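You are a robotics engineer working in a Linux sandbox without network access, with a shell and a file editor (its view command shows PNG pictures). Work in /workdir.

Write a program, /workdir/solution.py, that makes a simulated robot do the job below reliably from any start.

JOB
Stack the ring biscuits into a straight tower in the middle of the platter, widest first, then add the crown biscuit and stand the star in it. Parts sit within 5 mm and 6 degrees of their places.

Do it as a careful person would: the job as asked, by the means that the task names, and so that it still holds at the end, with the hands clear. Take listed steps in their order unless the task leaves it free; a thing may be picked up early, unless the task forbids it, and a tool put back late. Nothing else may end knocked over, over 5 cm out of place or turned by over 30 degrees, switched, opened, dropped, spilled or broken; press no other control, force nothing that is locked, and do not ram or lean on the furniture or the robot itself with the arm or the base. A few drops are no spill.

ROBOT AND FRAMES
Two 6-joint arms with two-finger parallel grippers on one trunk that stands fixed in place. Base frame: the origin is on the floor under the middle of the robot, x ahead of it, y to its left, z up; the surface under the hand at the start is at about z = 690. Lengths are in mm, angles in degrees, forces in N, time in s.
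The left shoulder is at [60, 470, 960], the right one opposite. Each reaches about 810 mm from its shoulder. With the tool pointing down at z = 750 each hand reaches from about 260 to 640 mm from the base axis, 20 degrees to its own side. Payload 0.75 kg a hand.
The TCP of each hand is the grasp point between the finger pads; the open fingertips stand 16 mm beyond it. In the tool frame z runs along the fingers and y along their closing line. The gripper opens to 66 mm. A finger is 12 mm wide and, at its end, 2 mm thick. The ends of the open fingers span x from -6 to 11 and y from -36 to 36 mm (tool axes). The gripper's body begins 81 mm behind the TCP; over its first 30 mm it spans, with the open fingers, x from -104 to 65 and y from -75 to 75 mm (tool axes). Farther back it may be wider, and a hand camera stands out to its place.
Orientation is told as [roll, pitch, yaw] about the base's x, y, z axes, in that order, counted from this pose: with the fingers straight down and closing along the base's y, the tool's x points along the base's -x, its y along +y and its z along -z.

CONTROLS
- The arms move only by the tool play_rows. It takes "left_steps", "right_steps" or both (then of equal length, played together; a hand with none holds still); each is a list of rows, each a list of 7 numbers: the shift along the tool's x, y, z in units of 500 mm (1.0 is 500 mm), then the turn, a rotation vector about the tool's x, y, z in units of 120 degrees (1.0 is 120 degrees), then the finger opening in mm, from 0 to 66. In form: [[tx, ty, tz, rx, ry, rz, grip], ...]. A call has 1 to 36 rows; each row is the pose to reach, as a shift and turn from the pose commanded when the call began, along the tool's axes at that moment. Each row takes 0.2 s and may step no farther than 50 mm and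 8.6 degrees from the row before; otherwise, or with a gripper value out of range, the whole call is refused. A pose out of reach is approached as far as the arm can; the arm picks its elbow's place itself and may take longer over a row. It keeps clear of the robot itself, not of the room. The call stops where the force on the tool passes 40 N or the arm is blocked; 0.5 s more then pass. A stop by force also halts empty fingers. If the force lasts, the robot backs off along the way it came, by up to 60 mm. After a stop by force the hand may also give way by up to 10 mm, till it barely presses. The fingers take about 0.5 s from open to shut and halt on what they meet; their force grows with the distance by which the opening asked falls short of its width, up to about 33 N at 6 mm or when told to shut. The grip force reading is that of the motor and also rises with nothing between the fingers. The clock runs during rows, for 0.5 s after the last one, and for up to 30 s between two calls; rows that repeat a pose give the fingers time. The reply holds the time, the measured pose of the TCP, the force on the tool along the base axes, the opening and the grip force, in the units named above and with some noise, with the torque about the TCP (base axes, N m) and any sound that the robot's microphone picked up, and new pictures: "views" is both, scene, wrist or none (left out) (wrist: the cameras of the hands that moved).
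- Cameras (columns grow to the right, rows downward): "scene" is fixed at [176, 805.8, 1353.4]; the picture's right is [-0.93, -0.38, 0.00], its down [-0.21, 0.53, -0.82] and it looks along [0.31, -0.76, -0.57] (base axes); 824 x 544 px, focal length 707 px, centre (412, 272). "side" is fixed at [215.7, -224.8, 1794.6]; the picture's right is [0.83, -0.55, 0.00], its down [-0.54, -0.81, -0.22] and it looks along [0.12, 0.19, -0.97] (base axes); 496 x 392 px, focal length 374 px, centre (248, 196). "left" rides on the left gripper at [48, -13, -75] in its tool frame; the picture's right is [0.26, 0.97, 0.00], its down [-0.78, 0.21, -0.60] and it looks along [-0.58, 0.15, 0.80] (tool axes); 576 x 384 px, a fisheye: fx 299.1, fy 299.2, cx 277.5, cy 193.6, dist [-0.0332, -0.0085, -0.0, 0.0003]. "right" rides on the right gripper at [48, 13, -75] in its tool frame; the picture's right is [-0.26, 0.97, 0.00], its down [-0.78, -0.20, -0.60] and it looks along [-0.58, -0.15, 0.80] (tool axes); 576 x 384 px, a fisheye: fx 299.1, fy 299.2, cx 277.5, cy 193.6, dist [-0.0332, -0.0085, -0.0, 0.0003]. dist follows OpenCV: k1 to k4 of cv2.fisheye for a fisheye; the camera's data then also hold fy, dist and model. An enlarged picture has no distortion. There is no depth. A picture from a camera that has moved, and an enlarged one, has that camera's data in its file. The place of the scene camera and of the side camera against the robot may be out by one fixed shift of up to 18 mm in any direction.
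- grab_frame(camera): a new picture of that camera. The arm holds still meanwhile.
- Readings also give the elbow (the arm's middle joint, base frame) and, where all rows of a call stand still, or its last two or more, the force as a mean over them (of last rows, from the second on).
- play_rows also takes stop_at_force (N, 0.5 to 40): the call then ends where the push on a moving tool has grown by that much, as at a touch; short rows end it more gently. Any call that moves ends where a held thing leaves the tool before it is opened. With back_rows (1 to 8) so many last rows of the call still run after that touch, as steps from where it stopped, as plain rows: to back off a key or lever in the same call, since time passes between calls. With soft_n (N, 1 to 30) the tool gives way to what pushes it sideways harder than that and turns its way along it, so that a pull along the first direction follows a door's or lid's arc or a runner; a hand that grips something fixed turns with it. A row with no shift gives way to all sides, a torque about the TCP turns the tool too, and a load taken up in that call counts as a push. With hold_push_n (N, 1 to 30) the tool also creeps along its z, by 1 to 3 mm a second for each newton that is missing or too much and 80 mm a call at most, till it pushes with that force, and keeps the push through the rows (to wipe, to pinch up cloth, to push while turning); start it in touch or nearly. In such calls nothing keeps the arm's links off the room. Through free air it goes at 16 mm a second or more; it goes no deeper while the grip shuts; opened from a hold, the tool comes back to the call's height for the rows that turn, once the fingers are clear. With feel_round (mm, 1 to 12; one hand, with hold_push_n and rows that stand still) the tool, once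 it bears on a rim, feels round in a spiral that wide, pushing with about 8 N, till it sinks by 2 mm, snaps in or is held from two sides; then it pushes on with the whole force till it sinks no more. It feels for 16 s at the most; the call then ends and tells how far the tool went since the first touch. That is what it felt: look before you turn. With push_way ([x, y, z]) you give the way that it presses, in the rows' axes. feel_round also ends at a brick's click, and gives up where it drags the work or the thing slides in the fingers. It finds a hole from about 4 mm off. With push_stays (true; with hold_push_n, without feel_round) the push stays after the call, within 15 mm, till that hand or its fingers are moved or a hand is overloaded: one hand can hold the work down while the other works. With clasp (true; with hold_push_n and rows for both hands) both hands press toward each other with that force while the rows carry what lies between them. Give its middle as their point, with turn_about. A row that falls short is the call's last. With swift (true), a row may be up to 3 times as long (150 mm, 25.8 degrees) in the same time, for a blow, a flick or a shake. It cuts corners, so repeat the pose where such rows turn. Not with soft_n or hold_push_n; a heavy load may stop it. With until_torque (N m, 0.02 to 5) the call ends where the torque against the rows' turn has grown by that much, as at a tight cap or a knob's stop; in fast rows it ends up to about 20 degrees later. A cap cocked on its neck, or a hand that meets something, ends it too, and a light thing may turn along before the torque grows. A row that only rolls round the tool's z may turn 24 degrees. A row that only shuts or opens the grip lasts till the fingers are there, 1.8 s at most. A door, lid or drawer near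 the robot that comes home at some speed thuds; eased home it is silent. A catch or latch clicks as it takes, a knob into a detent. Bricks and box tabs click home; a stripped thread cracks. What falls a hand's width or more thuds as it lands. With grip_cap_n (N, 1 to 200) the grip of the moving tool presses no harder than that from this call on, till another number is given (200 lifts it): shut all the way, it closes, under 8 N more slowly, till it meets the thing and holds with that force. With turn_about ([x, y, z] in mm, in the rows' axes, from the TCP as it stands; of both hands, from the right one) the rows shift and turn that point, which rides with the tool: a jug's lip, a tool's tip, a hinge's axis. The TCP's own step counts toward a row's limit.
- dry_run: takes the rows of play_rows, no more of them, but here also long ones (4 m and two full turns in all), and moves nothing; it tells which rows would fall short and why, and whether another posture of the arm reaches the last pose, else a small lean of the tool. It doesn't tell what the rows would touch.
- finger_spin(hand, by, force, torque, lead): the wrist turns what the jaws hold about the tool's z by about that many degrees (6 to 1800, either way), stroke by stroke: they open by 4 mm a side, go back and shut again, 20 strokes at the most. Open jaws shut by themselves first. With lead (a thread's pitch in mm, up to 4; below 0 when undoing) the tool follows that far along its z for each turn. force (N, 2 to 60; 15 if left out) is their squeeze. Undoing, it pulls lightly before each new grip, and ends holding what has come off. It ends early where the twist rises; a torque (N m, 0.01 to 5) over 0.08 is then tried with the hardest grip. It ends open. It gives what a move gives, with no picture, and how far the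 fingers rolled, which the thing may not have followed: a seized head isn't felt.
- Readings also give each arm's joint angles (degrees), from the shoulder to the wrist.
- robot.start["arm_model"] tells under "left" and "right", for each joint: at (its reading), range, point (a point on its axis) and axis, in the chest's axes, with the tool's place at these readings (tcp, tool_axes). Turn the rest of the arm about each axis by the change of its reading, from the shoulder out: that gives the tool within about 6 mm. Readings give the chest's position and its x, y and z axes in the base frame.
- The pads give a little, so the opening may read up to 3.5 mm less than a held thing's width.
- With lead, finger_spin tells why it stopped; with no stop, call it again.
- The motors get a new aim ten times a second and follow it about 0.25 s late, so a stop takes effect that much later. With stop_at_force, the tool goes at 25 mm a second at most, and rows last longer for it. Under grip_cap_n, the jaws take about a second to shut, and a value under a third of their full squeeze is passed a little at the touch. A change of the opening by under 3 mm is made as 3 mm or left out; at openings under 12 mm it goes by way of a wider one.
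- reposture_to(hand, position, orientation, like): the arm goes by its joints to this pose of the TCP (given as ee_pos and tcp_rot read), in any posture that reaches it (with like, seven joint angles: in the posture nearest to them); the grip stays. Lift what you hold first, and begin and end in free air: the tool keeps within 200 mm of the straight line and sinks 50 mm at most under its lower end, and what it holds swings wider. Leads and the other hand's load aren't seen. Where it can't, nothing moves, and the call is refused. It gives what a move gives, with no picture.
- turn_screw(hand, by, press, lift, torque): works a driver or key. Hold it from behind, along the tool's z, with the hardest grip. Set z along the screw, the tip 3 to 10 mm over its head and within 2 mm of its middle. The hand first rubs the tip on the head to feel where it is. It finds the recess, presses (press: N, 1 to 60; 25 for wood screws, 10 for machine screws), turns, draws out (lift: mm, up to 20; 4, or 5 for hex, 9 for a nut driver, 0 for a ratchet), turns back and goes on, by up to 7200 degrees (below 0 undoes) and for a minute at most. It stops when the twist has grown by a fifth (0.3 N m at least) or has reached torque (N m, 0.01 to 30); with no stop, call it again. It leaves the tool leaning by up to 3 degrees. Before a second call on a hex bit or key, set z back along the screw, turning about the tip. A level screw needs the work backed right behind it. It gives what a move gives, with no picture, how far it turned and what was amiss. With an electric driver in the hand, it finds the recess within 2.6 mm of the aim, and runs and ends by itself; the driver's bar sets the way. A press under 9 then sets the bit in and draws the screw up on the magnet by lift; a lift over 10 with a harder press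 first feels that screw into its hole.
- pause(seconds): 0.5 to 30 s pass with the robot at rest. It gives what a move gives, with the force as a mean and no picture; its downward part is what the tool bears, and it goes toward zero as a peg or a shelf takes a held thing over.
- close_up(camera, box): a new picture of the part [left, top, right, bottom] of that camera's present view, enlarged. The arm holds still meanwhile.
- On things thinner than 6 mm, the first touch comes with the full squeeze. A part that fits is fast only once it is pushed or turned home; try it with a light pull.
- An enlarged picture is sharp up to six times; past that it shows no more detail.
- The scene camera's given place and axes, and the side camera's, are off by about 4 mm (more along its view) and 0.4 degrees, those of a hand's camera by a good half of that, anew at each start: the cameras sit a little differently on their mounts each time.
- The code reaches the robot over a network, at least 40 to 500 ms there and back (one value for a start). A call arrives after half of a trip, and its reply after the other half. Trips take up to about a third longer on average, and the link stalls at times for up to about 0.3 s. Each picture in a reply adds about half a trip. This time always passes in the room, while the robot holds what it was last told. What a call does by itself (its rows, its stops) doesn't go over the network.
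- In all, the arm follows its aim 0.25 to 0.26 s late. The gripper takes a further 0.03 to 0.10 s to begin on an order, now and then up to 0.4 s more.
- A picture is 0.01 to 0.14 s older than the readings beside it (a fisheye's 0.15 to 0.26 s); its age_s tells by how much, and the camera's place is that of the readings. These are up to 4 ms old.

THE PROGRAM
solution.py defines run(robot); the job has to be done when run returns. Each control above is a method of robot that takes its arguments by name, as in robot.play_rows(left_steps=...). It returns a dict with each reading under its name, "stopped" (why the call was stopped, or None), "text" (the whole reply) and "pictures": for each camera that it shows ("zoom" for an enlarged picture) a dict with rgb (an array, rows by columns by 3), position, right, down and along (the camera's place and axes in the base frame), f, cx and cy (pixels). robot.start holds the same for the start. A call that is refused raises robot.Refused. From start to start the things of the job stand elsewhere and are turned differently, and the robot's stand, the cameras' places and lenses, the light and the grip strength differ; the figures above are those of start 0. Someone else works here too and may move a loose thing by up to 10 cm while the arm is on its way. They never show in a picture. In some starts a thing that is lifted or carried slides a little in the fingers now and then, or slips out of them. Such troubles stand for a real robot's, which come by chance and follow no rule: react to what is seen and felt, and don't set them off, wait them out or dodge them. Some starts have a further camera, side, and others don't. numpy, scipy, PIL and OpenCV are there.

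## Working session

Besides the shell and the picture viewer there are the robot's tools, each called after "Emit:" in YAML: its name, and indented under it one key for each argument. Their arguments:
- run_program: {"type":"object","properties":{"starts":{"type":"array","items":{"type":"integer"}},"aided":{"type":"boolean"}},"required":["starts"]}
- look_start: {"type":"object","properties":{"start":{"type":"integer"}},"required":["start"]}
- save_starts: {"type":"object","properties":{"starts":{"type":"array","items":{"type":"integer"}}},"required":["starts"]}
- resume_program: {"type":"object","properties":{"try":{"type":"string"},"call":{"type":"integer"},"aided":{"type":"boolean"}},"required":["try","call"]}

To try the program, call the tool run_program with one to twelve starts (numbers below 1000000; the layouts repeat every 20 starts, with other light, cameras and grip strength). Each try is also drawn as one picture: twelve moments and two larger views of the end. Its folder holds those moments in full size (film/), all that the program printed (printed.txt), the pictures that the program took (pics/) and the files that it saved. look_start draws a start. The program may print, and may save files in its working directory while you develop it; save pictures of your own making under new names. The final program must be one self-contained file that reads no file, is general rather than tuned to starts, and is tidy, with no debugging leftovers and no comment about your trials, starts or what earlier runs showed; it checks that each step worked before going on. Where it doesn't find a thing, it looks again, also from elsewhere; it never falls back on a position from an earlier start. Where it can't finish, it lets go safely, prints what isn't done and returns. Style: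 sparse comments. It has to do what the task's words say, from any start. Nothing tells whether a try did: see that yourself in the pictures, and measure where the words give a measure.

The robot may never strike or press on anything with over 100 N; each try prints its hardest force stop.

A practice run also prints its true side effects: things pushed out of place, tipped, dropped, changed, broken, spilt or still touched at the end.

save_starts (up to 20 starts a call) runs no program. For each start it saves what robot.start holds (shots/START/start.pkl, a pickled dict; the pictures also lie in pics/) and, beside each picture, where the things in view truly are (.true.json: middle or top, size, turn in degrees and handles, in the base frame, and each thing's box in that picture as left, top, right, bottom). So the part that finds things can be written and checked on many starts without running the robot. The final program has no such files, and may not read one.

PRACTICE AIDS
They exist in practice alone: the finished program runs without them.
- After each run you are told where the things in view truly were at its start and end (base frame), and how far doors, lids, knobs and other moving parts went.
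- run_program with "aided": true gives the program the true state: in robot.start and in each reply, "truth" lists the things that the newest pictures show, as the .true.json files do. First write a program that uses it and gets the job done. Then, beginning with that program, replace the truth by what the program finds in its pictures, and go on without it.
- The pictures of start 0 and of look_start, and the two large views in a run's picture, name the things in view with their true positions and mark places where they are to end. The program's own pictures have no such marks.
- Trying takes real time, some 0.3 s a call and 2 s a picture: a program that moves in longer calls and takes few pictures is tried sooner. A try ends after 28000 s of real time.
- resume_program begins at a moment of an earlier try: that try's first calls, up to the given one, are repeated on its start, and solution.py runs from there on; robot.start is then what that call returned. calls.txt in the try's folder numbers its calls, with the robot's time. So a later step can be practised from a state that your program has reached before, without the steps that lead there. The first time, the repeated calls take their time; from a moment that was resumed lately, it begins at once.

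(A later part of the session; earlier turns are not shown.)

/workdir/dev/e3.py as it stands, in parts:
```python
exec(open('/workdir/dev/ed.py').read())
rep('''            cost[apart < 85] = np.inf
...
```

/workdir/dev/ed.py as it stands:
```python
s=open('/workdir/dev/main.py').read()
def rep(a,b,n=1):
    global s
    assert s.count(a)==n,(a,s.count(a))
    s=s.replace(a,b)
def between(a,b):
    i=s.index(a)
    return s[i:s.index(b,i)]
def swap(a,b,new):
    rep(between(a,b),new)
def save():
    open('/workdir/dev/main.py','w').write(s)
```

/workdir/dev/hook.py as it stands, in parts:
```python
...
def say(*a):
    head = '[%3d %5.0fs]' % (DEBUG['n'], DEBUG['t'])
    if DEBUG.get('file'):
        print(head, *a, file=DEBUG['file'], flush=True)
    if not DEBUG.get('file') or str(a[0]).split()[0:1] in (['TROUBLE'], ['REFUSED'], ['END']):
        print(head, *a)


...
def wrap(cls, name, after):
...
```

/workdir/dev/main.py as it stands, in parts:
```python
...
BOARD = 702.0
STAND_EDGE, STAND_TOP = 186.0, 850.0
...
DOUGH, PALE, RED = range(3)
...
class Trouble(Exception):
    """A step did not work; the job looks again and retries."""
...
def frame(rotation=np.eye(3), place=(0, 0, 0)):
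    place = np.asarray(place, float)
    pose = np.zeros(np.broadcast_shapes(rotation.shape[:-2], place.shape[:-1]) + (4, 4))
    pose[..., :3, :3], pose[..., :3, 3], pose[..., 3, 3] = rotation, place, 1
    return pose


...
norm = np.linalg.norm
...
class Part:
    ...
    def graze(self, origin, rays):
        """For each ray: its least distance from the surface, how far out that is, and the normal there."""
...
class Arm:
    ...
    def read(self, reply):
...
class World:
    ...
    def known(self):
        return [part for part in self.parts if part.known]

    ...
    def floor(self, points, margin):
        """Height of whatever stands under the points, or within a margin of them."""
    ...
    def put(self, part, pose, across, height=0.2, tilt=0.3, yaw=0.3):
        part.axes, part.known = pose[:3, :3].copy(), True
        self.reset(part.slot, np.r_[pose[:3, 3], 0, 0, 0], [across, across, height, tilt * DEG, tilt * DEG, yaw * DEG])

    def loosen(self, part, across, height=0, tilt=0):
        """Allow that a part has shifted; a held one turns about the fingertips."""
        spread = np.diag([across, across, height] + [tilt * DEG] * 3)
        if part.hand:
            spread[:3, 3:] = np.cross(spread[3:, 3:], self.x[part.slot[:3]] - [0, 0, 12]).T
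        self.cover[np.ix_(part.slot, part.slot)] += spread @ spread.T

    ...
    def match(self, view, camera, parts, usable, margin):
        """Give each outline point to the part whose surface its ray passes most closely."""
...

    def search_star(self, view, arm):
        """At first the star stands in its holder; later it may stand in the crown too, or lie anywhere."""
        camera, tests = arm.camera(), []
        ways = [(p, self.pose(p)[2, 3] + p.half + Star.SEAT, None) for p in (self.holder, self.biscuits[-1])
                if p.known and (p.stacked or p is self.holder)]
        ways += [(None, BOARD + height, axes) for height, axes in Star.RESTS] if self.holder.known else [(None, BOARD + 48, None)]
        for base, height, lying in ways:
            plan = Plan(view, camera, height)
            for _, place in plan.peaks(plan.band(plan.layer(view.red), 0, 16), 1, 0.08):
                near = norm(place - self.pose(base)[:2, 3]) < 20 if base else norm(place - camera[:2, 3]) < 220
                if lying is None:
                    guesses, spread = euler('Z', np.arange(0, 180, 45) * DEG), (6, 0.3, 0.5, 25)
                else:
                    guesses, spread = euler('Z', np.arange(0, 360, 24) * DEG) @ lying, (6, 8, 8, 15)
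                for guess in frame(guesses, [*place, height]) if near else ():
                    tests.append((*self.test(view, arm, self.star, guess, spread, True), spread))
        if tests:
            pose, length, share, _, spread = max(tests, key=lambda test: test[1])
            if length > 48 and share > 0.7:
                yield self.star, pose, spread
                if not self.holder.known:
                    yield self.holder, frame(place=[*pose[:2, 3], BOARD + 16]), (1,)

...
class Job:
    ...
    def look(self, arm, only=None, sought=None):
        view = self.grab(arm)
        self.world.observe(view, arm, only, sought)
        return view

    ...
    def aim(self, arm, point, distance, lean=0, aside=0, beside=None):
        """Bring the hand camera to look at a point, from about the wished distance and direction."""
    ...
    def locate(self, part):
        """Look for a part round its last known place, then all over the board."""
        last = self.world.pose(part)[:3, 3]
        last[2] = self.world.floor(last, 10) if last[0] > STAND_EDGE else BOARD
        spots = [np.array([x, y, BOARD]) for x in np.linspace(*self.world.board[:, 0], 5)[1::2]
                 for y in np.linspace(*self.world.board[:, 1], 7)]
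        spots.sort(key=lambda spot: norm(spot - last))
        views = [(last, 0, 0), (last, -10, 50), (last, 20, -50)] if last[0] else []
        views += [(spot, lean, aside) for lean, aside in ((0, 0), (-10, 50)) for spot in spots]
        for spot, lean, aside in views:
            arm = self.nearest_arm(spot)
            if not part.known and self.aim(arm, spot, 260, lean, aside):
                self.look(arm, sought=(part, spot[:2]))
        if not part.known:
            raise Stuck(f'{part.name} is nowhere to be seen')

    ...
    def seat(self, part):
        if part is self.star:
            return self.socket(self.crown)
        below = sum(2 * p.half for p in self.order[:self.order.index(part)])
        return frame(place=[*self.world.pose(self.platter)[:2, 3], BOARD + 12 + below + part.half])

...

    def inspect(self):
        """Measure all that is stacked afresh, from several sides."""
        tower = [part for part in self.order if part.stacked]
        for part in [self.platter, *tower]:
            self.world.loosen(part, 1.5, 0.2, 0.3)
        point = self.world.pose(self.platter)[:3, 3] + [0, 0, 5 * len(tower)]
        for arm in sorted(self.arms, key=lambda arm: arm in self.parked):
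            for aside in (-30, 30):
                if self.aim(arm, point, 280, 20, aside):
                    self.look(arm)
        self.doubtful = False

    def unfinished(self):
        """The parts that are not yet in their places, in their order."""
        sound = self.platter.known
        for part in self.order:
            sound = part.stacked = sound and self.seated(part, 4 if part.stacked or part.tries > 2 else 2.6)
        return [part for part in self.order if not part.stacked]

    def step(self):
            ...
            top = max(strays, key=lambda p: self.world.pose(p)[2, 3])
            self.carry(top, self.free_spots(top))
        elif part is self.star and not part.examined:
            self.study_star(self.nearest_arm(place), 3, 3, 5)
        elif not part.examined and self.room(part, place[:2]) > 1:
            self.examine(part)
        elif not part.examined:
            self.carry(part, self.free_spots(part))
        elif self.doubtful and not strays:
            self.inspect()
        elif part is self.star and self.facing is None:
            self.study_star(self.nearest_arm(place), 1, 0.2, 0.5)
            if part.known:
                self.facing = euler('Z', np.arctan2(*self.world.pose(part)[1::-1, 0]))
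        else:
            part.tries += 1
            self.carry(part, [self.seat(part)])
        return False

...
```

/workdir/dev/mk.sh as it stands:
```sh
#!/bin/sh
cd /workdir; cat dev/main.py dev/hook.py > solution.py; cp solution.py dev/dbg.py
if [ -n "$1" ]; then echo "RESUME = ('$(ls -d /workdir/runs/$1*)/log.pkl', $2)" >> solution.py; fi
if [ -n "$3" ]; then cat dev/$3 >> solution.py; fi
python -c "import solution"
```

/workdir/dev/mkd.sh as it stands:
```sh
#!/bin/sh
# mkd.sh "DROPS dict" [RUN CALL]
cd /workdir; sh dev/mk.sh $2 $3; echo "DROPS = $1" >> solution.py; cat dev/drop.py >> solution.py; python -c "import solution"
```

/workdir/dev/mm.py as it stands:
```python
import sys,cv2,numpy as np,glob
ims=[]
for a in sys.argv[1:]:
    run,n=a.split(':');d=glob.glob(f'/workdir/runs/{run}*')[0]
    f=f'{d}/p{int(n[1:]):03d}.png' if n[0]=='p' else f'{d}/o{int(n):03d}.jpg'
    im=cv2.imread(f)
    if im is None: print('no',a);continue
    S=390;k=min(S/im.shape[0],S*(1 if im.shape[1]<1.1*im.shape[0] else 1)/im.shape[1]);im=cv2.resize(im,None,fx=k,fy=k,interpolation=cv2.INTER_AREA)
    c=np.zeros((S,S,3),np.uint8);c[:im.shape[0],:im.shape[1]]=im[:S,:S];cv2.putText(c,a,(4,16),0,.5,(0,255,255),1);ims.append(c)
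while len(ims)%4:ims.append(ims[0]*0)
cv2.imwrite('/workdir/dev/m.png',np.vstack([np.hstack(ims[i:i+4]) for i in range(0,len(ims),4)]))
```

```bash
cd /workdir; cat dev/drop.py; echo ------; cat dev/hook.py | head -170; grep -n "DROPPED" -A14 runs/035_start21/dbg.txt | cut -c1-260 | head -50
```

```text
DROPS = DROPS if 'DROPS' in globals() else {}
_travel, _lift = Job.travel, Job.lift


def let_go(arm):
    arm.grip = arm.opening + 14
    arm.send([arm.command] * 3)
    arm.grip = 0
    arm.send([arm.command] * 5)
    say('DROPPED', arm.load.name)
    raise Trouble('test drop')


def travel(self, arm, pose):
    name = arm.load and arm.load.name
    if name in DROPS and DROPS[name]:
        share = DROPS[name].pop(0)
        if share is not None:
            goal = arm.solve(pose)
            mid = arm.tool(arm.q + share * (goal - arm.q))
            low = apply(mid @ self.world.grip(arm.load), arm.load.hull)
            _travel(self, arm, raised(mid, max(0, (self.world.floor(low, 16) + 18 - low[:, 2]).max())))
            let_go(arm)
    return _travel(self, arm, pose)


Job.travel = travel
------


# ---- debug hook (development only) ----
import pickle, time, traceback, copy
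np.set_printoptions(precision=1, suppress=True, linewidth=220)
RESUME = None
U = np.array([1, 1, 1, 1 / DEG, 1 / DEG, 1 / DEG])
DEBUG = dict(n=0, t=0, truth=None, overlay=OVERLAY if 'OVERLAY' in globals() else True, pic=None, force=None, calls=[])


class Spy:
    def __init__(self, robot):
        self._robot, self.start, self.Refused = robot, robot.start, robot.Refused

    def __getattr__(self, name):
        f = getattr(self._robot, name)

        def call(**kw):
            try:
                r = f(**kw)
            except self.Refused as e:
                say('REFUSED', name, str(e)[:200])
                raise
            DEBUG['n'] += 1
            DEBUG['t'] = r.get('time', DEBUG['t'])
            if r.get('truth'):
                DEBUG['truth'] = r['truth']
                for p in JOB[0].world.parts if JOB else ():
                    if true_of(p):
                        DEBUG.setdefault('seen', {})[p.name] = true_of(p)['centre']
            if r.get('pictures'):
                DEBUG['pic'] = list(r['pictures'].values())[0]
            if 'left_wrist_force' in r:
                DEBUG['last'] = {k: v for k, v in r.items() if k not in ('pictures', 'text', 'truth')}
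            extra = {k: v for k, v in r.items() if k not in KEYS and 'times; it has' not in k}
            if extra or r.get('stopped'):
                say('  reply', name, r.get('stopped'), str(extra)[:300])
            DEBUG['calls'].append((name, kw, {k: v for k, v in r.items() if k not in ('pictures', 'text')}))
            return r
        return call


KEYS = {'taken', 'left_mean force', 'right_mean force', "left joints allow a turn about the tool's z of", "right joints allow a turn about the tool's z of", 'stopped', 'text', 'time', 'chest position', 'chest axes', 'truth', 'pictures'} | {
    h + k for h in ('left', 'right') for k in
    ('_ee_pos', '_tcp_rot', '_wrist_force', '_ft_torque', '_opening', '_gripper_force', '_joint angles', '_elbow')}


def say(*a):
    head = '[%3d %5.0fs]' % (DEBUG['n'], DEBUG['t'])
    if DEBUG.get('file'):
        print(head, *a, file=DEBUG['file'], flush=True)
    if not DEBUG.get('file') or str(a[0]).split()[0:1] in (['TROUBLE'], ['REFUSED'], ['END']):
        print(head, *a)


def true_of(part):
    T = DEBUG['truth'] or []
    if part.name.startswith('ring'):
        c = [t for t in T if t['name'] == 'ring biscuit']
        c = [t for t in c if abs(max(t['size']) - (144 - 8 * int(part.name.split()[1]))) < 3.5]
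    else:
        c = [t for t in T if {'crown': 'crown', 'platter': 'platter', 'star': 'star', 'holder': 'xxx'}[part.name] in t['name']]
    return c[0] if c else None


def overlay(job, arm, view, camera):
    if not DEBUG['overlay']:
        return
    W = job.world
    im = np.ascontiguousarray(DEBUG['pic']['rgb'][..., ::-1])
    k = 2 if im.shape[0] < 500 else 1.5
    im = cv2.resize(im, None, fx=k, fy=k, interpolation=cv2.INTER_CUBIC)
    parts = [p for p in W.parts if p.known]
    owner, gap, depth, _, agrees = W.match(view, camera, parts, True, 7)
    for s, o, g, a, d, px in zip(view.spot, owner, gap, agrees, depth, view.pixel):
        c = (255, 0, 255) if o < 0 or abs(g) > 6 or not a else (0, 255, 0) if abs(g) < 0.6 + 0.7 * d * px else (0, 0, 255) if g < 0 else (0, 255, 255)
        cv2.circle(im, tuple(int(v) for v in (s + 0.5) * k), 1, c, -1)
    for p in parts:
        s = view.project(camera, W.pose(p)[None, :3, 3])[0]
        cv2.putText(im, p.name.split()[-1], tuple(int(v) for v in (s + 0.5) * k), 0, 0.45, (0, 0, 0), 1)
    for s in view.project(camera, apply(arm.tool(), fingers(FINGER_OUTLINE[1:4], arm.opening))):
        cv2.circle(im, tuple(int(v) for v in (s + 0.5) * k), 2, (255, 255, 0), -1)
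    cv2.imwrite('o%03d.jpg' % DEBUG['n'], im, [cv2.IMWRITE_JPEG_QUALITY, 88])


def snapshot(job):
    robot = job.robot
    job.robot = None
    for a in job.arms:
        a.robot = None
    try:
        state = dict(job={k: v for k, v in job.__dict__.items() if k not in ('survey', 'blue', 'order', 'crown', 'robot', 'random', 'world', 'arms', 'platter', 'biscuits', 'parked', 'star', 'holder')},
                     board=job.world.board, x=job.world.x.copy(), cover=job.world.cover.astype(np.float64),
                     arms=[{k: (v.name if isinstance(v, Part) else copy.deepcopy(v)) for k, v in a.__dict__.items() if k != 'lens'} | {'tint': a.lens.tint} for a in job.arms],
                     parts=[{k: (v.name if isinstance(v, Arm) else copy.deepcopy(v)) for k, v in p.__dict__.items()} for p in job.world.parts])
    finally:
        job.robot = robot
        for a in job.arms:
            a.robot = robot
    return state


def wrap(cls, name, after):
    old = getattr(cls, name)

    def new(self, *a, **k):
        r = old(self, *a, **k)
        after(self, r, *a, **k)
        return r
    setattr(cls, name, new)


JOB = []
SNAPS, PICS = {}, {}
_observe = World.observe


def observe(self, view, arm, *a, **k):
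    job = JOB[0]
    if DEBUG['n'] not in SNAPS:
        SNAPS[DEBUG['n']] = (arm.name, snapshot(job), DEBUG['truth'])
        cv2.imwrite('p%03d.png' % DEBUG['n'], DEBUG['pic']['rgb'][..., ::-1])
        PICS[DEBUG['n']] = {k: v for k, v in DEBUG['pic'].items() if k != 'rgb'}
    c0, before = arm.camera(), {p for p in self.parts if p.known}
    x0 = self.x.copy()
    t = time.process_time()
    r = _observe(self, view, arm, *a, **k)
    now = {p for p in self.parts if p.known}
    moved = [(p.name, self.x[p.slot[:3]] - x0[p.slot[:3]]) for p in now & before if norm(self.x[p.slot[:3]] - x0[p.slot[:3]]) > 1.0]
    say('  look', arm.name, 'cam', difference(c0, arm.camera()) * U, '+', [p.name for p in now - before], '-', [p.name for p in before - now],
        moved if len(moved) < 4 else '%d moved' % len(moved), '%.1fs' % (time.process_time() - t) if time.process_time() - t > .5 else '')
    overlay(job, arm, view, arm.camera())
    return r


World.observe = observe


def report(job, parts=None):
    W = job.world
    for p in parts or W.parts:
        t = true_of(p)
        P = W.pose(p)
        say('   ', p.name, 'known' if p.known else 'UNKNOWN', P[:3, 3], 'tilt %.1f' % (np.arccos(min(1, P[2, 2])) / DEG),
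            ('true', t['centre'], t['tilt'], t['foot_top_z']) if t else '')


def errors(job):
    W, t0 = job.world, true_of(job.platter)
    T = DEBUG.setdefault('seen', {})
    out = []
    for p in job.order:
        if p.stacked and p.name in T and 'platter' in T:
            out.append('%s %s/%s' % (p.name.split()[-1], (W.pose(p) - W.pose(job.platter))[:2, 3], (np.array(T[p.name]) - T['platter'])[:2].astype(int)))
    say('  est/true', *out)


def force(arm):
    return np.array(DEBUG['last'][arm.name + '_wrist_force']), DEBUG['last'][arm.name + '_gripper_force']


wrap(Job, 'survey', lambda s, r: (say('survey done', 'board', s.world.board.ravel()), report(s)))
wrap(Job, 'inspect', lambda s, r: (say('INSPECTED'), errors(s)))
wrap(Job, 'calibrate_fingers', lambda s, r, arm: say('  fingers', arm.name, r, arm.eye[:3, 3] - arm.mount[:3, 3]))
wrap(Job, 'route', lambda s, r, part, *a, **k: say('PLAN', part.name, '%.1f' % r[0], *(
    (r[1].name, 'lean %.0f' % (np.arcsin(r[2][0, 2]) / DEG), 'aside %.0f' % r[2][1, 3], 'open %.0f' % r[3], 'spin %.0f' % (r[4] / DEG),
     'to', r[5][:3, 3]) if len(r) > 1 else ())))
wrap(Arm, 'settle', lambda s, r, pose, *a, **k: say('  settle', s.name, difference(pose, s.tool()) * U, force(s)[0]))
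wrap(Arm, 'glide', lambda s, r, pose, *a, **k: say('  glide', s.name, difference(pose, s.tool()) * U, force(s)[0]))
wrap(Job, 'travel', lambda s, r, arm, pose, *a, **k: say('  travel', arm.name, pose[:3, 3], difference(pose, arm.tool()) * U))
293:[182   399s] DROPPED ring 8
294-[182   399s] TROUBLE test drop
295-[184   403s]   grip left 12 11.6 0.0
296-[185   406s]   glide left [ 0.4 -0.6 -0.4 -0.1  0.   0. ] [ 0.3 -0.3 -2.8]
297-[188   410s]   travel left [371.1  67.6 956.6] [ 0.3 -0.  -0.4 -0.1  0.   0.2]
298-[189   410s]   look left cam [ 0.2  0.5  0.2  0.  -0.1  0.1] + [] - [] [] 0.6s
299-[190   415s]   travel left [358.8  28.5 956.6] [ 0.3 -0.3  0.5  0.1  0.  -0.1]
300-[191   415s]   look left cam [-0.   0.2  0.1 -0.   0.   0. ] + [] - [] [] 0.7s
301-[192   420s]   travel left [422.7 127.6 941.2] [ 0.2 -1.3  0.5 -0.1 -0.2  0.2]
302-[193   420s]   look left cam [-0.3  0.2 -0.5  0.1  0.  -0. ] + ['ring 8'] - [] [] 0.7s
303-[193   420s] PLAN ring 8 1.2 right lean 15 aside 31 open 30 spin -60 to [ 400.  -120.   708.5]
304-[194   429s]   travel left [350. 450. 980.] [ 0.1 -0.1  1.2  0.  -0.1 -0.1]
305-[195   434s]   travel right [472.5 -91.  806.4] [ 1.2  0.1  0.4 -0.1 -0.2 -0. ]
306-[196   434s]   look right cam [-0.7  1.  -0.   0.1  0.1  0.1] + [] - ['ring 8'] [] 
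307-[196   434s]   watch ring 8 [  0. 100.   0.] [447.1 -90.1 724.6] [  1.4 -48.9] true ([445.0, 31.0, 811.0], 0, -160.0)
```

```bash
cd /workdir; sed -n 303,330p runs/035_start21/dbg.txt | cut -c1-220; python dev/mm.py 035_start21:189 035_start21:191 035_start21:193 035_start21:196
```

```text
[193   420s] PLAN ring 8 1.2 right lean 15 aside 31 open 30 spin -60 to [ 400.  -120.   708.5]
[194   429s]   travel left [350. 450. 980.] [ 0.1 -0.1  1.2  0.  -0.1 -0.1]
[195   434s]   travel right [472.5 -91.  806.4] [ 1.2  0.1  0.4 -0.1 -0.2 -0. ]
[196   434s]   look right cam [-0.7  1.  -0.   0.1  0.1  0.1] + [] - ['ring 8'] [] 
[196   434s]   watch ring 8 [  0. 100.   0.] [447.1 -90.1 724.6] [  1.4 -48.9] true ([445.0, 31.0, 811.0], 0, -160.0)
[196   434s] TROUBLE ring 8 has moved
[199   441s]   glide right [ 0.2  0.3 -0.1  0.2 -0.  -0.2] [ 0.2  0.  -2.1]
[201   448s]   travel right [ 399.8 -107.8  865.5] [ 0.7 -0.1  2.4  0.  -0.   0. ]
[202   448s]   look right cam [-0.  -0.2  0.3  0.1  0.  -0. ] + [] - [] [] 0.6s
[203   452s]   travel right [ 426.2 -136.   865.5] [ 0.6 -0.4  0.9 -0.   0.  -0.1]
[204   452s]   look right cam [-0.4 -0.  -0.5  0.   0.  -0.1] + [] - [] [] 0.7s
[205   459s]   travel right [348.  -68.7 839.8] [ 0.3  0.4  0.2  0.1 -0.1  0.1]
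[206   459s]   look right cam [ 0.3 -0.1  0.5 -0.2 -0.   0.1] + [] - [] [] 0.7s
[207   464s]   travel right [ 447.4 -121.1  865.5] [-0.  -0.2 -0.2  0.   0.   0.1]
[208   464s]   look right cam [-0.1 -0.3 -0.2  0.1  0.1 -0.1] + [] - [] [] 0.6s
[209   469s]   travel right [ 350. -450.  980.] [ 0.5  0.2 -0.1  0.2 -0.1 -0.2]
[210   474s]   travel left [426.   69.9 854.1] [ 0.3 -0.2 -0.4  0.1 -0.  -0.2]
[211   474s]   look left cam [ 0.2 -0.1 -0.1 -0.  -0.  -0.1] + [] - [] [] 0.7s
[212   480s]   travel left [350. 450. 980.] [ 0.5 -0.   0.2 -0.1 -0.1  0. ]
[213   485s]   travel right [ 262.2 -144.9  865.5] [ 0.2 -0.1  1.  -0.  -0.3 -0.2]
[214   485s]   look right cam [ 0.3  0.3 -0.3  0.  -0.   0.1] + [] - [] [] 0.7s
[215   490s]   travel right [ 445.6 -250.4  865.5] [-0.4  0.1  0.1  0.1 -0.1  0.2]
[216   490s]   look right cam [-0.3 -0.1  0.1 -0.1  0.  -0. ] + [] - [] [] 0.6s
[217   494s]   travel right [ 350. -450.  980.] [ 0.2  0.8  1.2 -0.   0.  -0.2]
[218   499s]   travel left [262.1  74.3 864.9] [-0.1 -0.2  0.3 -0.2 -0.2  0. ]
[219   499s]   look left cam [ 0.3  0.2  0.1 -0.1  0.  -0. ] + [] - [] [] 0.6s
[220   505s]   travel left [350. 450. 980.] [ 1.1 -0.6  0.4  0.  -0.2 -0.1]
[221   509s]   travel right [ 269.5 -244.5  871. ] [-0.7 -0.7 -0.  -0.2  0.   0.1]
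```

View /workdir/dev/m.png

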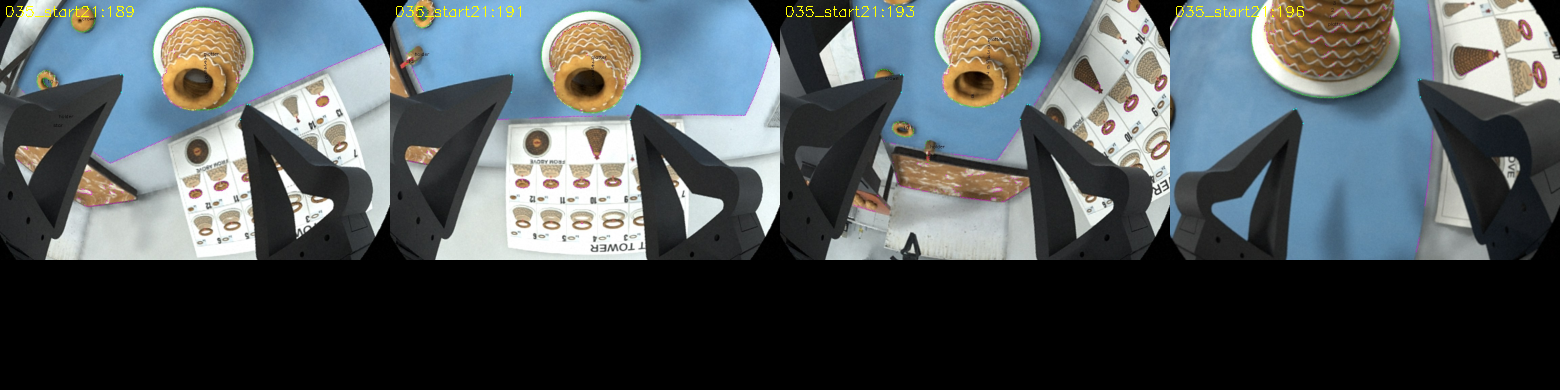

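```bash
cd /workdir; sed -i 's/arm.grip = arm.opening + 14/arm.grip = min(OPEN, arm.opening + 14)/' dev/drop.py
python - <<'EOF'
exec(open('/workdir/dev/ed.py').read())
rep('''    def search_star(self, view, arm):
''', '''    def better_place(self, shots, part, pose):
        """Where round a pose a level biscuit explains several views best, and how much outline that gains."""
        def explained(gap):
            return np.exp(-(gap / 2) ** 2).sum()

        places = pose[:3, 3] + np.mgrid[-30:31:3, -30:31:3, :1].reshape(3, -1).T
        others, gain = [p for p in self.known() if p is not part], np.zeros(len(places))
        for view, camera in shots:
            rays, offset = view.ray @ camera[:3, :3].T, pose[:3, 3] - camera[:3, 3]
            near = (norm(np.cross(rays, offset), axis=1) < part.radius + 40) & (view.breadth * norm(offset) > 2.5)
            near &= view.kind == DOUGH
            now, rest = (self.match(view, camera, parts, near, 7)[1][near] for parts in (self.known(), others))
            gaps = [np.minimum(rest, part.graze(camera[:3, 3] - place, rays[near])[0]) for place in places]
            gain += (np.array([explained(gap) for gap in gaps]) - explained(now)) * 2 * norm(offset) / view.focal[0]
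        return gain.max(), part, frame(place=places[gain.argmax()])

    def search_star(self, view, arm):
''')
rep('''        last[2] = self.world.floor(last, 10) if last[0] > STAND_EDGE else BOARD
''', '''        last[2] = self.world.floor(last, 10) if last[0] > STAND_EDGE else BOARD
        if self.order[0].stacked and self.platter.known and norm(last[:2] - self.seat(part)[:2, 3]) < 130:
            self.inspect()
''')
swap('''    def inspect(self):
''', '''    def unfinished(self):
''', '''    def inspect(self):
        """Measure all that is stacked afresh; its top may have been pushed aside, or the next biscuit may lie on it."""
        tower, shots = [part for part in self.order if part.stacked], []
        for part in [self.platter, *tower]:
            self.world.loosen(part, 1.5, 0.2, 0.3)
        point = self.world.pose(self.platter)[:3, 3] + [0, 0, 5 * len(tower)]
        for arm in sorted(self.arms, key=lambda arm: arm in self.parked):
            for aside in (-30, 30):
                if self.aim(arm, point, 280, 20, aside):
                    shots.append((self.look(arm), arm.camera()))
        count = sum(part.stacked for part in self.order)
        doubted = [p for p in self.world.biscuits[max(count - 1, 0):count + 1] if p.stacked or not p.known]
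        if doubted and self.platter.known:
            gain, part, pose = max((self.world.better_place(shots, p, self.seat(p)) for p in doubted), key=lambda b: b[0])
            if gain > 60:
                part.examined = part.stacked
                self.world.put(part, pose, 2, 0.5, 1)

''')
rep('''        elif self.doubtful and not strays:
            self.inspect()
''', '''        elif self.doubtful and not strays:
            self.inspect()
            self.doubtful = False
''')
save()
EOF
sed -n 170,300p dev/hook.py; cat dev/mkr.sh; for s in 21 22 27 37; do grep -A8 DROPPED runs/035_start$s/dbg.txt | grep look | head -1 | cut -c1-60; done
```

```text
wrap(Job, 'travel', lambda s, r, arm, pose, *a, **k: say('  travel', arm.name, pose[:3, 3], difference(pose, arm.tool()) * U))
wrap(Arm, 'set_grip', lambda s, r, o, *a, **k: say('  grip', s.name, '%.0f' % o, s.opening, force(s)[1]))
wrap(Job, 'lift', lambda s, r, arm, part, *a, **k: (say('PICKED', part.name), report(s, [part])))
wrap(Job, 'deliver', lambda s, r, arm, part, *a, **k: (say('PLACED', part.name), report(s, [part])))
wrap(Job, 'watch', lambda s, r, arm, part, *a, **k: say('  watch', part.name, np.array([r[0], 100 * r[1], 100 * r[2]]), s.world.pose(part)[:3, 3], s.world.pose(part)[:2, 2] / DEG, 'true', (lambda t: t and (t['centre'], t['tilt'], t['yaw']))(true_of(part))))
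wrap(Job, 'peer', lambda s, v, arm, parts: say('  peer', arm.name, np.array(s.world.support(v, arm, s.star)) * [1, 100, 100], 'rel', (s.world.pose(s.star) - s.world.pose(s.crown))[:3, 3], s.world.pose(s.star)[:2, 2] / DEG, 'yaw %.0f' % (np.arctan2(*s.world.pose(s.star)[1::-1, 0]) / DEG), 'true', [(lambda t: t and (t['centre'], t['tilt'], t['yaw']))(true_of(p)) for p in (s.star, s.crown)]))
wrap(Job, 'examine', lambda s, r, part: (say('EXAMINED', part.name, part.up), report(s, [part])))
for cls in (Part, Crown):
    wrap(cls, 'uprightness', lambda s, r, *a: say('  vote', s.name, r))
wrap(Job, 'meeting', lambda s, r, giver, taker, part, grasps, costs: say('MEET', part.name, r[0][:3, 3], r[0][:3, 2] * 100, 'lean %.0f' % (np.arcsin(grasps[r[2]][0][0, 2]) / DEG), giver.name, giver.solve(r[0]) / DEG, taker.solve(r[0] @ s.world.grip(part) @ r[1] @ grasps[r[2]][0]) / DEG))
wrap(Job, 'study_star', lambda s, r, *a: (say('STUDIED', s.star.known, s.world.pose(s.star)[2, :3] * 100), report(s, [s.star])))
wrap(Job, 'hand_over', lambda s, r, giver, part, goals: (say('PASSED', part.name, part.up), report(s, [part])))
_init = Trouble.__init__
Trouble.__init__ = lambda self, *a: (say('TROUBLE', *a), _init(self, *a))[1]


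def run(robot):
    spy = Spy(robot)
    DEBUG['file'] = open('dbg.txt', 'w')
    if RESUME:
        spy.start = pickle.load(open(RESUME[0], 'rb'))['start']
    job = Job(spy)
    JOB.append(job)
    if RESUME:
        DEBUG['n'] = RESUME[1]
        restore(job, *RESUME)
    t = time.process_time()
    try:
        job.run()
    except Exception:
        print(traceback.format_exc())
    say('END cpu %.0f' % (time.process_time() - t))
    report(job)
    pickle.dump(dict(start={k: v for k, v in spy.start.items() if k != 'text'}, snaps=SNAPS, pics=PICS, calls=DEBUG['calls']), open('log.pkl', 'wb'))


def restore(job, path, n):
    name, s, _ = pickle.load(open(path, 'rb'))['snaps'][n]
    job.__dict__.update({k: v for k, v in s['job'].items() if k != 'robot'})
    job.world.x[:], job.world.cover = s['x'], s['cover']
    job.world.board = s.get('board', s['job'].get('board'))
    job.surveyed = True
    arms, parts = {a.name: a for a in job.arms}, {p.name: p for p in job.world.parts}
    for a, d in zip(job.arms, s['arms']):
        a.__dict__.update({k: v for k, v in d.items() if k not in ('robot', 'errors', 'load')})
        a.load = parts.get(d['load'])
    for p, d in zip(job.world.parts, s['parts']):
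        p.__dict__.update({k: v for k, v in d.items() if k in ('axes', 'known', 'stacked', 'grip', 'tries', 'up', 'examined')})
        p.examined = d.get('examined', True)
        p.hand = arms.get(d['hand'])


def replay(run, n):
    import glob
    path = glob.glob(f'/workdir/runs/{run}*')[0]
    L = pickle.load(open(path + '/log.pkl', 'rb'))
    job = Job(type('R', (), dict(start=L['start'])))
    restore(job, path + '/log.pkl', n)
    pic = dict(L['pics'][n], rgb=cv2.imread(path + '/p%03d.png' % n)[..., ::-1])
    DEBUG.update(pic=pic, n=n, truth=L['snaps'][n][2])
    JOB[:] = [job]
    return job, job.arms[L['snaps'][n][0] == 'right'], View(pic, job.arms[L['snaps'][n][0] == 'right'].lens.tint)
#!/bin/sh
# mkr.sh RUN:CALL ... : a build that resumes whichever of these moments it is started from
cd /workdir; sh dev/mk.sh
python - "$@" >> solution.py <<'PY'
import sys,glob,pickle
T={}
for a in sys.argv[1:]:
    run,n=a.split(':');p=glob.glob(f'/workdir/runs/{run}*')[0]+'/log.pkl'
    t=[float(l.split()[1]) for l in open(p.replace('log.pkl','calls.txt')) if l.split()[0]==n][0]
    T[t]=(p,int(n))
print('_run = run\ndef run(robot):\n    global RESUME\n    T = %r\n    RESUME = T[min(T, key=lambda t: abs(t - robot.start["time"]))]\n    _run(robot)'%T)
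PY
python -c "import solution"
[189   410s]   look left cam [ 0.2  0.5  0.2  0.  -0.1  0.1]
[251   488s]   look right cam [ 0.5 -0.2 -0.   0.1  0.1 -0.1
[192   414s]   look right cam [ 0.2 -0.  -0.2 -0.1  0.1 -0.1
[271   577s]   look left cam [ 0.1  0.4 -0.2  0.1  0.1 -0. ]
```

```bash
cd /workdir; python - <<'EOF'
s=open('dev/hook.py').read()
s=s.replace("_init = Trouble.__init__","wrap(World, 'better_place', lambda s, r, shots, part, pose: say('  top', part.name, '%.0f' % r[0], (r[2] - pose)[:2, 3]))\n_init = Trouble.__init__")
open('dev/hook.py','w').write(s)
EOF
sh dev/mkr.sh 035_start21:189 035_start22:251 035_start27:192 035_start37:271; for s in 21 22 27 37; do grep -c . runs/035_start$s/calls.txt; done; head -3 runs/035_start21/calls.txt
```

```text
282
421
271
462
1 1.6 s reposture_to
2 2.8 s reposture_to
3 7.2 s play_rows
```

Emit:
resume_program:
  try: "035_start21"
  call: 189
  aided: true

```text
start 21: the program ran to its end; ended at 895 s after 208 calls; force stops 0; side effects: none; picture: runs/036_start21/film.png
truly, at the start (base frame, mm): ring biscuit middle [509.0, 230.0, 708.0], turned -90.0 degrees; ring biscuit middle [364.0, -160.0, 708.0], turned -50.0 degrees; ring biscuit middle [524.0, -150.0, 708.0], turned -10.0 degrees; ring biscuit middle [374.0, 375.0, 708.0], turned 30.0 degrees; ring biscuit middle [519.0, -295.0, 708.0], turned 70.0 degrees; ring biscuit middle [538.0, 441.0, 708.0], turned -153.0 degrees; ring biscuit middle [359.0, 235.0, 708.0], turned 150.0 degrees; ring biscuit middle [304.0, 5.0, 708.0], turned -170.0 degrees; ring biscuit middle [309.0, 120.0, 708.0], turned -130.0 degrees; ring biscuit middle [299.0, -270.0, 708.0], turned -90.0 degrees; ring biscuit middle [274.0, 310.0, 708.0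], turned -50.0 degrees; crown biscuit middle [274.0, -85.0, 711.0], turned -90.0 degrees; sugar star middle [379.0, -330.0, 737.0], turned -90.0 degrees; long blue board middle [409.0, 40.0, 712.0], turned -90.0 degrees; cake platter middle [459.0, 40.0, 708.0], turned -90.0 degrees; tower leaflet middle [717.0, 45.0, 823.0], turned -89.0 degrees
truly, at the end (base frame, mm): ring biscuit middle [458.0, 40.0, 720.0], turned -111.0 degrees; ring biscuit middle [459.0, 41.0, 733.0], turned -110.0 degrees; ring biscuit middle [459.0, 39.0, 746.0], turned -19.0 degrees; ring biscuit middle [459.0, 39.0, 759.0], turned 58.0 degrees; ring biscuit middle [458.0, 40.0, 772.0], turned 52.0 degrees; ring biscuit middle [459.0, 40.0, 785.0], turned 175.0 degrees; ring biscuit middle [459.0, 39.0, 798.0], turned -163.0 degrees; ring biscuit middle [458.0, 41.0, 811.0], turned 158.0 degrees; ring biscuit middle [457.0, 40.0, 824.0], turned -92.0 degrees; ring biscuit middle [459.0, 40.0, 837.0], turned 40.0 degrees; ring biscuit middle [460.0, 39.0, 850.0], turned 137.0 degrees; crown biscuit middle [461.0, 39.0, 865.0], turned -19.0 degrees; sugar star middle [461.0, 39.0, 878.0], turned 89.0 degrees; floured tray middle [508.0, -613.0, 707.0], turned -94.0 degrees
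[397   895s] END cpu 22
```

Emit:
resume_program:
  try: "035_start22"
  call: 251
  aided: true

```text
start 22: the program ran to its end; ended at 916 s after 224 calls; force stops 0; side effects: none; picture: runs/037_start22/film.png
truly, at the start (base frame, mm): ring biscuit middle [559.0, 130.0, 708.0], turned -90.0 degrees; ring biscuit middle [414.0, -260.0, 708.0], turned -50.0 degrees; ring biscuit middle [574.0, -250.0, 708.0], turned -10.0 degrees; ring biscuit middle [383.0, 355.0, 708.0], turned -38.0 degrees; ring biscuit middle [569.0, -395.0, 708.0], turned 70.0 degrees; ring biscuit middle [641.0, 354.0, 705.0], turned 81.0 degrees; ring biscuit middle [409.0, 135.0, 708.0], turned 150.0 degrees; ring biscuit middle [354.0, -95.0, 708.0], turned -170.0 degrees; ring biscuit middle [359.0, 20.0, 708.0], turned -130.0 degrees; ring biscuit middle [349.0, -370.0, 708.0], turned -90.0 degrees; ring biscuit middle [324.0, 210.0, 708.0], turned -50.0 degrees; crown biscuit middle [324.0, -185.0, 711.0], turned -90.0 degrees; sugar star middle [429.0, -430.0, 737.0], turned -90.0 degrees; long blue board middle [459.0, -60.0, 712.0], turned -90.0 degrees; cake platter middle [509.0, -60.0, 708.0], turned -90.0 degrees
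truly, at the end (base frame, mm): ring biscuit middle [508.0, -59.0, 720.0], turned -61.0 degrees; ring biscuit middle [509.0, -61.0, 733.0], turned -89.0 degrees; ring biscuit middle [508.0, -61.0, 746.0], turned 19.0 degrees; ring biscuit middle [510.0, -60.0, 759.0], turned 172.0 degrees; ring biscuit middle [509.0, -60.0, 772.0], turned 94.0 degrees; ring biscuit middle [509.0, -61.0, 785.0], turned 92.0 degrees; ring biscuit middle [510.0, -60.0, 798.0], turned -121.0 degrees; ring biscuit middle [509.0, -60.0, 811.0], turned -145.0 degrees; ring biscuit middle [509.0, -59.0, 824.0], turned -142.0 degrees; ring biscuit middle [509.0, -61.0, 837.0], turned 28.0 degrees; ring biscuit middle [511.0, -61.0, 850.0], turned 170.0 degrees; crown biscuit middle [509.0, -61.0, 865.0], turned -153.0 degrees; sugar star middle [509.0, -61.0, 878.0], turned 90.0 degrees; cooling rack middle [570.0, 700.0, 699.0], turned -92.0 degrees; floured tray middle [559.0, -708.0, 707.0], turned -89.0 degrees
[372   722s] TROUBLE ring 11 has slid in the fingers
[475   916s] END cpu 20
```

```bash
cd /workdir; for r in 036_start21 037_start22; do echo == $r; grep -E "top |PLAN|TROUBLE|EXAMINED|INSPECTED" runs/$r/dbg.txt | cut -c1-130 | head -24; done; grep -B12 -A6 "has slid" runs/037_start22/dbg.txt | cut -c1-200
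```

```text
== 036_start21
[199   436s]   top ring 7 -6 [ 0. -3.]
[199   436s]   top ring 8 194 [-15.  -9.]
[199   436s] INSPECTED
[199   436s] PLAN ring 8 0.4 left lean 5 aside 31 open 29 spin 10 to [270.   10.  708.5]
[222   493s] EXAMINED ring 8 1
[231   518s]   top ring 7 -54 [0. 0.]
[231   518s] INSPECTED
[231   518s] PLAN ring 8 0.4 left lean 15 aside 31 open 30 spin -10 to [451.1  33.3 811. ]
[251   563s] PLAN ring 9 0.3 left lean 10 aside 27 open 28 spin -70 to [451.1  33.3 823.9]
[270   601s] PLAN ring 10 4.3 right lean 30 aside 22 open 27 spin -70 to [451.1  33.3 836.8]
[292   651s] PLAN ring 11 2.8 left lean 15 aside 0 open 66 spin 120 to [451.1  33.2 849.8]
[312   702s] PLAN crown 1.0 left lean 20 aside 0 open 60 spin -120 to [451.   33.2 865.2]
[338   762s]   top crown -26 [0. 0.]
[338   762s] INSPECTED
[344   773s] PLAN star 4.0 right lean 40 aside -0 open 30 spin 180 to [451.6  32.2 889.8]
[396   889s] INSPECTED
== 037_start22
[261   515s]   top ring 7 0 [0. 0.]
[261   515s]   top ring 8 159 [-15.   3.]
[261   515s] INSPECTED
[261   515s] PLAN ring 8 0.4 right lean 15 aside -31 open 30 spin 10 to [340.  -90.  708.5]
[285   556s] EXAMINED ring 8 1
[294   577s]   top ring 7 -16 [0. 0.]
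[294   577s] INSPECTED
[294   577s] PLAN ring 8 0.9 right lean 15 aside 31 open 30 spin 0 to [509.1 -64.4 811. ]
[314   615s] PLAN ring 9 0.4 right lean 20 aside 27 open 28 spin 60 to [509.  -64.3 823.9]
[331   643s] PLAN ring 10 2.3 right lean 20 aside 22 open 26 spin -60 to [509.  -64.3 836.8]
[349   680s] PLAN ring 11 6.5 left lean 40 aside 0 open 66 spin 70 to [509.  -64.3 849.8]
[372   722s] TROUBLE ring 11 has slid in the fingers
[386   743s] PLAN crown 1.9 right lean 20 aside 0 open 60 spin 100 to [509.  -64.2 865.2]
[415   802s]   top crown -13 [0. 0.]
[415   802s] INSPECTED
[422   814s] PLAN star 3.4 right lean 40 aside -0 open 30 spin 180 to [510.3 -63.8 889.9]
[474   910s] INSPECTED
[361   708s]   look left cam [-0.   0.   0.1  0.  -0.  -0. ] + [] - [] [('ring 11', array([-0.6,  1. , -1.7]))] 
[361   708s]   watch ring 11 [50.5 64.5 72.2] [510.6 -62.6 882.4] [ 2.1 -3.8] true ([511.0, -61.0, 881.0], 1, -169.0)
[362   710s]   glide left [ 0.5 -0.4 -0.1 -0.3  0.1  0.2] [ 9.  -9.2 -1.7]
[363   710s]   look left cam [-0.  -0.  -0.1  0.   0.  -0. ] + [] - [] [('ring 11', array([-0.4, -0.1,  0.9]))] 
[363   710s]   look left cam [ 0. -0.  0.  0.  0. -0.] + [] - [] [('ring 11', array([-2.5,  0.8, -1.3]))] 
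[363   710s]   watch ring 11 [43.5 56.5 55.6] [511.2 -65.8 862.8] [ 1.8 -6.5] true ([510.0, -63.0, 859.0], 4, -169.0)
[364   714s]   glide left [ 1.8 -1.4  5.6 -0.2 -0.2  0.1] [ 3.9 -5.5 -1.6]
[370   720s]   settle left [ 1.9 -1.   3.1 -1.9 -3.9 -0.7] [ 6.4 -6.9 -0.9]
[371   722s]   glide left [ 0.3  2.4 -1.   0.1 -0.1  0.2] [ 0.6  0.7 -4.6]
[372   722s]   look left cam [-0.2 -0.1 -0.3 -0.   0.1  0. ] + [] - [] [] 
[372   722s]   look left cam [-0.  0.  0. -0.  0.  0.] + [] - [] [('ring 11', array([ 2.6, -2.4,  2.7]))] 
[372   722s]   watch ring 11 [55.2 75.6 66.7] [507.7 -63.8 855.5] [5.1 0.2] true ([508.0, -59.0, 857.0], 5, -170.0)
[372   722s] TROUBLE ring 11 has slid in the fingers
[374   726s]   glide left [-0.8  0.4 -0.5 -0.1  0.1 -0.1] [ 1.  -0.4 -2.7]
[377   731s]   travel left [505.3 -52.7 891.2] [ 0.7  0.5 -1.2  0.   0.3  0.2]
[378   731s]   look left cam [-0.1 -0.4  0.2 -0.1 -0.1 -0. ] + [] - [] [('ring 11', array([ 1.4, -1. , -1.4]))] 
[378   731s]   watch ring 11 [77.8 74.8 83.3] [508.  -62.6 880.6] [-0.2  1. ] true ([509.0, -60.0, 881.0], 1, 170.0)
[379   733s]   glide left [ 0.3 -0.4 -0.9 -0.2 -0.2 -0.1] [-3.7  3.6  2. ]
[380   733s]   look left cam [ 0.1 -0.1 -0.  -0.  -0.   0. ] + [] - [] [] 
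```

Emit:
resume_program:
  try: "035_start27"
  call: 192
  aided: true

```text
start 27: the program ran to its end; ended at 865 s after 198 calls; force stops 0; side effects: none; picture: runs/038_start27/film.png
truly, at the start (base frame, mm): ring biscuit middle [509.0, 180.0, 708.0], turned -90.0 degrees; ring biscuit middle [364.0, -210.0, 708.0], turned -50.0 degrees; ring biscuit middle [524.0, -200.0, 708.0], turned -10.0 degrees; ring biscuit middle [374.0, 325.0, 708.0], turned 30.0 degrees; ring biscuit middle [519.0, -345.0, 708.0], turned 70.0 degrees; ring biscuit middle [546.0, 336.0, 708.0], turned -152.0 degrees; ring biscuit middle [359.0, 185.0, 708.0], turned 150.0 degrees; ring biscuit middle [304.0, -45.0, 708.0], turned -170.0 degrees; ring biscuit middle [309.0, 70.0, 708.0], turned -130.0 degrees; ring biscuit middle [299.0, -320.0, 708.0], turned -90.0 degrees; ring biscuit middle [274.0, 260.0, 708.0], turned -50.0 degrees; crown biscuit middle [274.0, -135.0, 711.0], turned -90.0 degrees; sugar star middle [379.0, -380.0, 737.0], turned -90.0 degrees; long blue board middle [409.0, -10.0, 712.0], turned -90.0 degrees; cake platter middle [459.0, -10.0, 708.0], turned -90.0 degrees; tower leaflet middle [710.0, -10.0, 823.0], turned -90.0 degrees
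truly, at the end (base frame, mm): ring biscuit middle [459.0, -10.0, 720.0], turned -68.0 degrees; ring biscuit middle [461.0, -11.0, 733.0], turned -98.0 degrees; ring biscuit middle [458.0, -10.0, 746.0], turned 11.0 degrees; ring biscuit middle [458.0, -10.0, 759.0], turned -90.0 degrees; ring biscuit middle [459.0, -9.0, 772.0], turned 80.0 degrees; ring biscuit middle [459.0, -10.0, 785.0], turned 148.0 degrees; ring biscuit middle [459.0, -11.0, 798.0], turned 90.0 degrees; ring biscuit middle [459.0, -10.0, 811.0], turned 163.0 degrees; ring biscuit middle [458.0, -10.0, 824.0], turned -159.0 degrees; ring biscuit middle [459.0, -10.0, 837.0], turned 9.0 degrees; ring biscuit middle [460.0, -11.0, 850.0], turned 36.0 degrees; crown biscuit middle [459.0, -12.0, 865.0], turned -50.0 degrees; sugar star middle [459.0, -12.0, 878.0], turned 90.0 degrees; floured tray middle [513.0, -674.0, 707.0], turned -87.0 degrees; cooling rack middle [520.0, 750.0, 699.0], turned -92.0 degrees
[390   865s] END cpu 20
```

Emit:
resume_program:
  try: "035_start37"
  call: 271
  aided: true

```text
start 37: the program ran to its end; ended at 994 s after 200 calls; force stops 0; side effects: none; picture: runs/039_start37/film.png
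truly, at the start (base frame, mm): ring biscuit middle [509.0, 230.0, 708.0], turned -90.0 degrees; ring biscuit middle [364.0, -160.0, 708.0], turned -50.0 degrees; ring biscuit middle [524.0, -150.0, 708.0], turned -10.0 degrees; ring biscuit middle [374.0, 375.0, 708.0], turned 30.0 degrees; ring biscuit middle [519.0, -295.0, 708.0], turned 70.0 degrees; ring biscuit middle [541.0, 475.0, 706.0], turned 157.0 degrees; ring biscuit middle [359.0, 235.0, 708.0], turned 150.0 degrees; ring biscuit middle [304.0, 5.0, 708.0], turned -170.0 degrees; ring biscuit middle [309.0, 120.0, 708.0], turned -130.0 degrees; ring biscuit middle [299.0, -270.0, 708.0], turned -90.0 degrees; ring biscuit middle [274.0, 310.0, 708.0], turned -50.0 degrees; crown biscuit middle [274.0, -85.0, 711.0], turned -90.0 degrees; sugar star middle [379.0, -330.0, 737.0], turned -90.0 degrees; long blue board middle [409.0, 40.0, 712.0], turned -90.0 degrees; cake platter middle [459.0, 40.0, 708.0], turned -90.0 degrees; tower leaflet middle [712.0, 37.0, 823.0], turned -90.0 degrees
truly, at the end (base frame, mm): ring biscuit middle [458.0, 40.0, 720.0], turned -101.0 degrees; ring biscuit middle [458.0, 40.0, 733.0], turned -108.0 degrees; ring biscuit middle [459.0, 40.0, 746.0], turned -24.0 degrees; ring biscuit middle [459.0, 39.0, 759.0], turned -58.0 degrees; ring biscuit middle [459.0, 39.0, 772.0], turned 150.0 degrees; ring biscuit middle [459.0, 40.0, 785.0], turned 50.0 degrees; ring biscuit middle [458.0, 40.0, 798.0], turned 90.0 degrees; ring biscuit middle [458.0, 40.0, 811.0], turned 159.0 degrees; ring biscuit middle [458.0, 39.0, 824.0], turned -101.0 degrees; ring biscuit middle [459.0, 39.0, 837.0], turned 39.0 degrees; ring biscuit middle [458.0, 40.0, 850.0], turned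 21.0 degrees; crown biscuit middle [460.0, 39.0, 865.0], turned -20.0 degrees; sugar star middle [460.0, 39.0, 878.0], turned 89.0 degrees; floured tray middle [515.0, -635.0, 707.0], turned -90.0 degrees
[471   994s] END cpu 21
```

```bash
cd /workdir; cp dev/main.py dev/main_v9.py; sh dev/mkd.sh "{'ring 3':[0.8],'ring 11':[0.6],'crown':[0.88],'star':[0.75]}"
```

```text
(no output)
```

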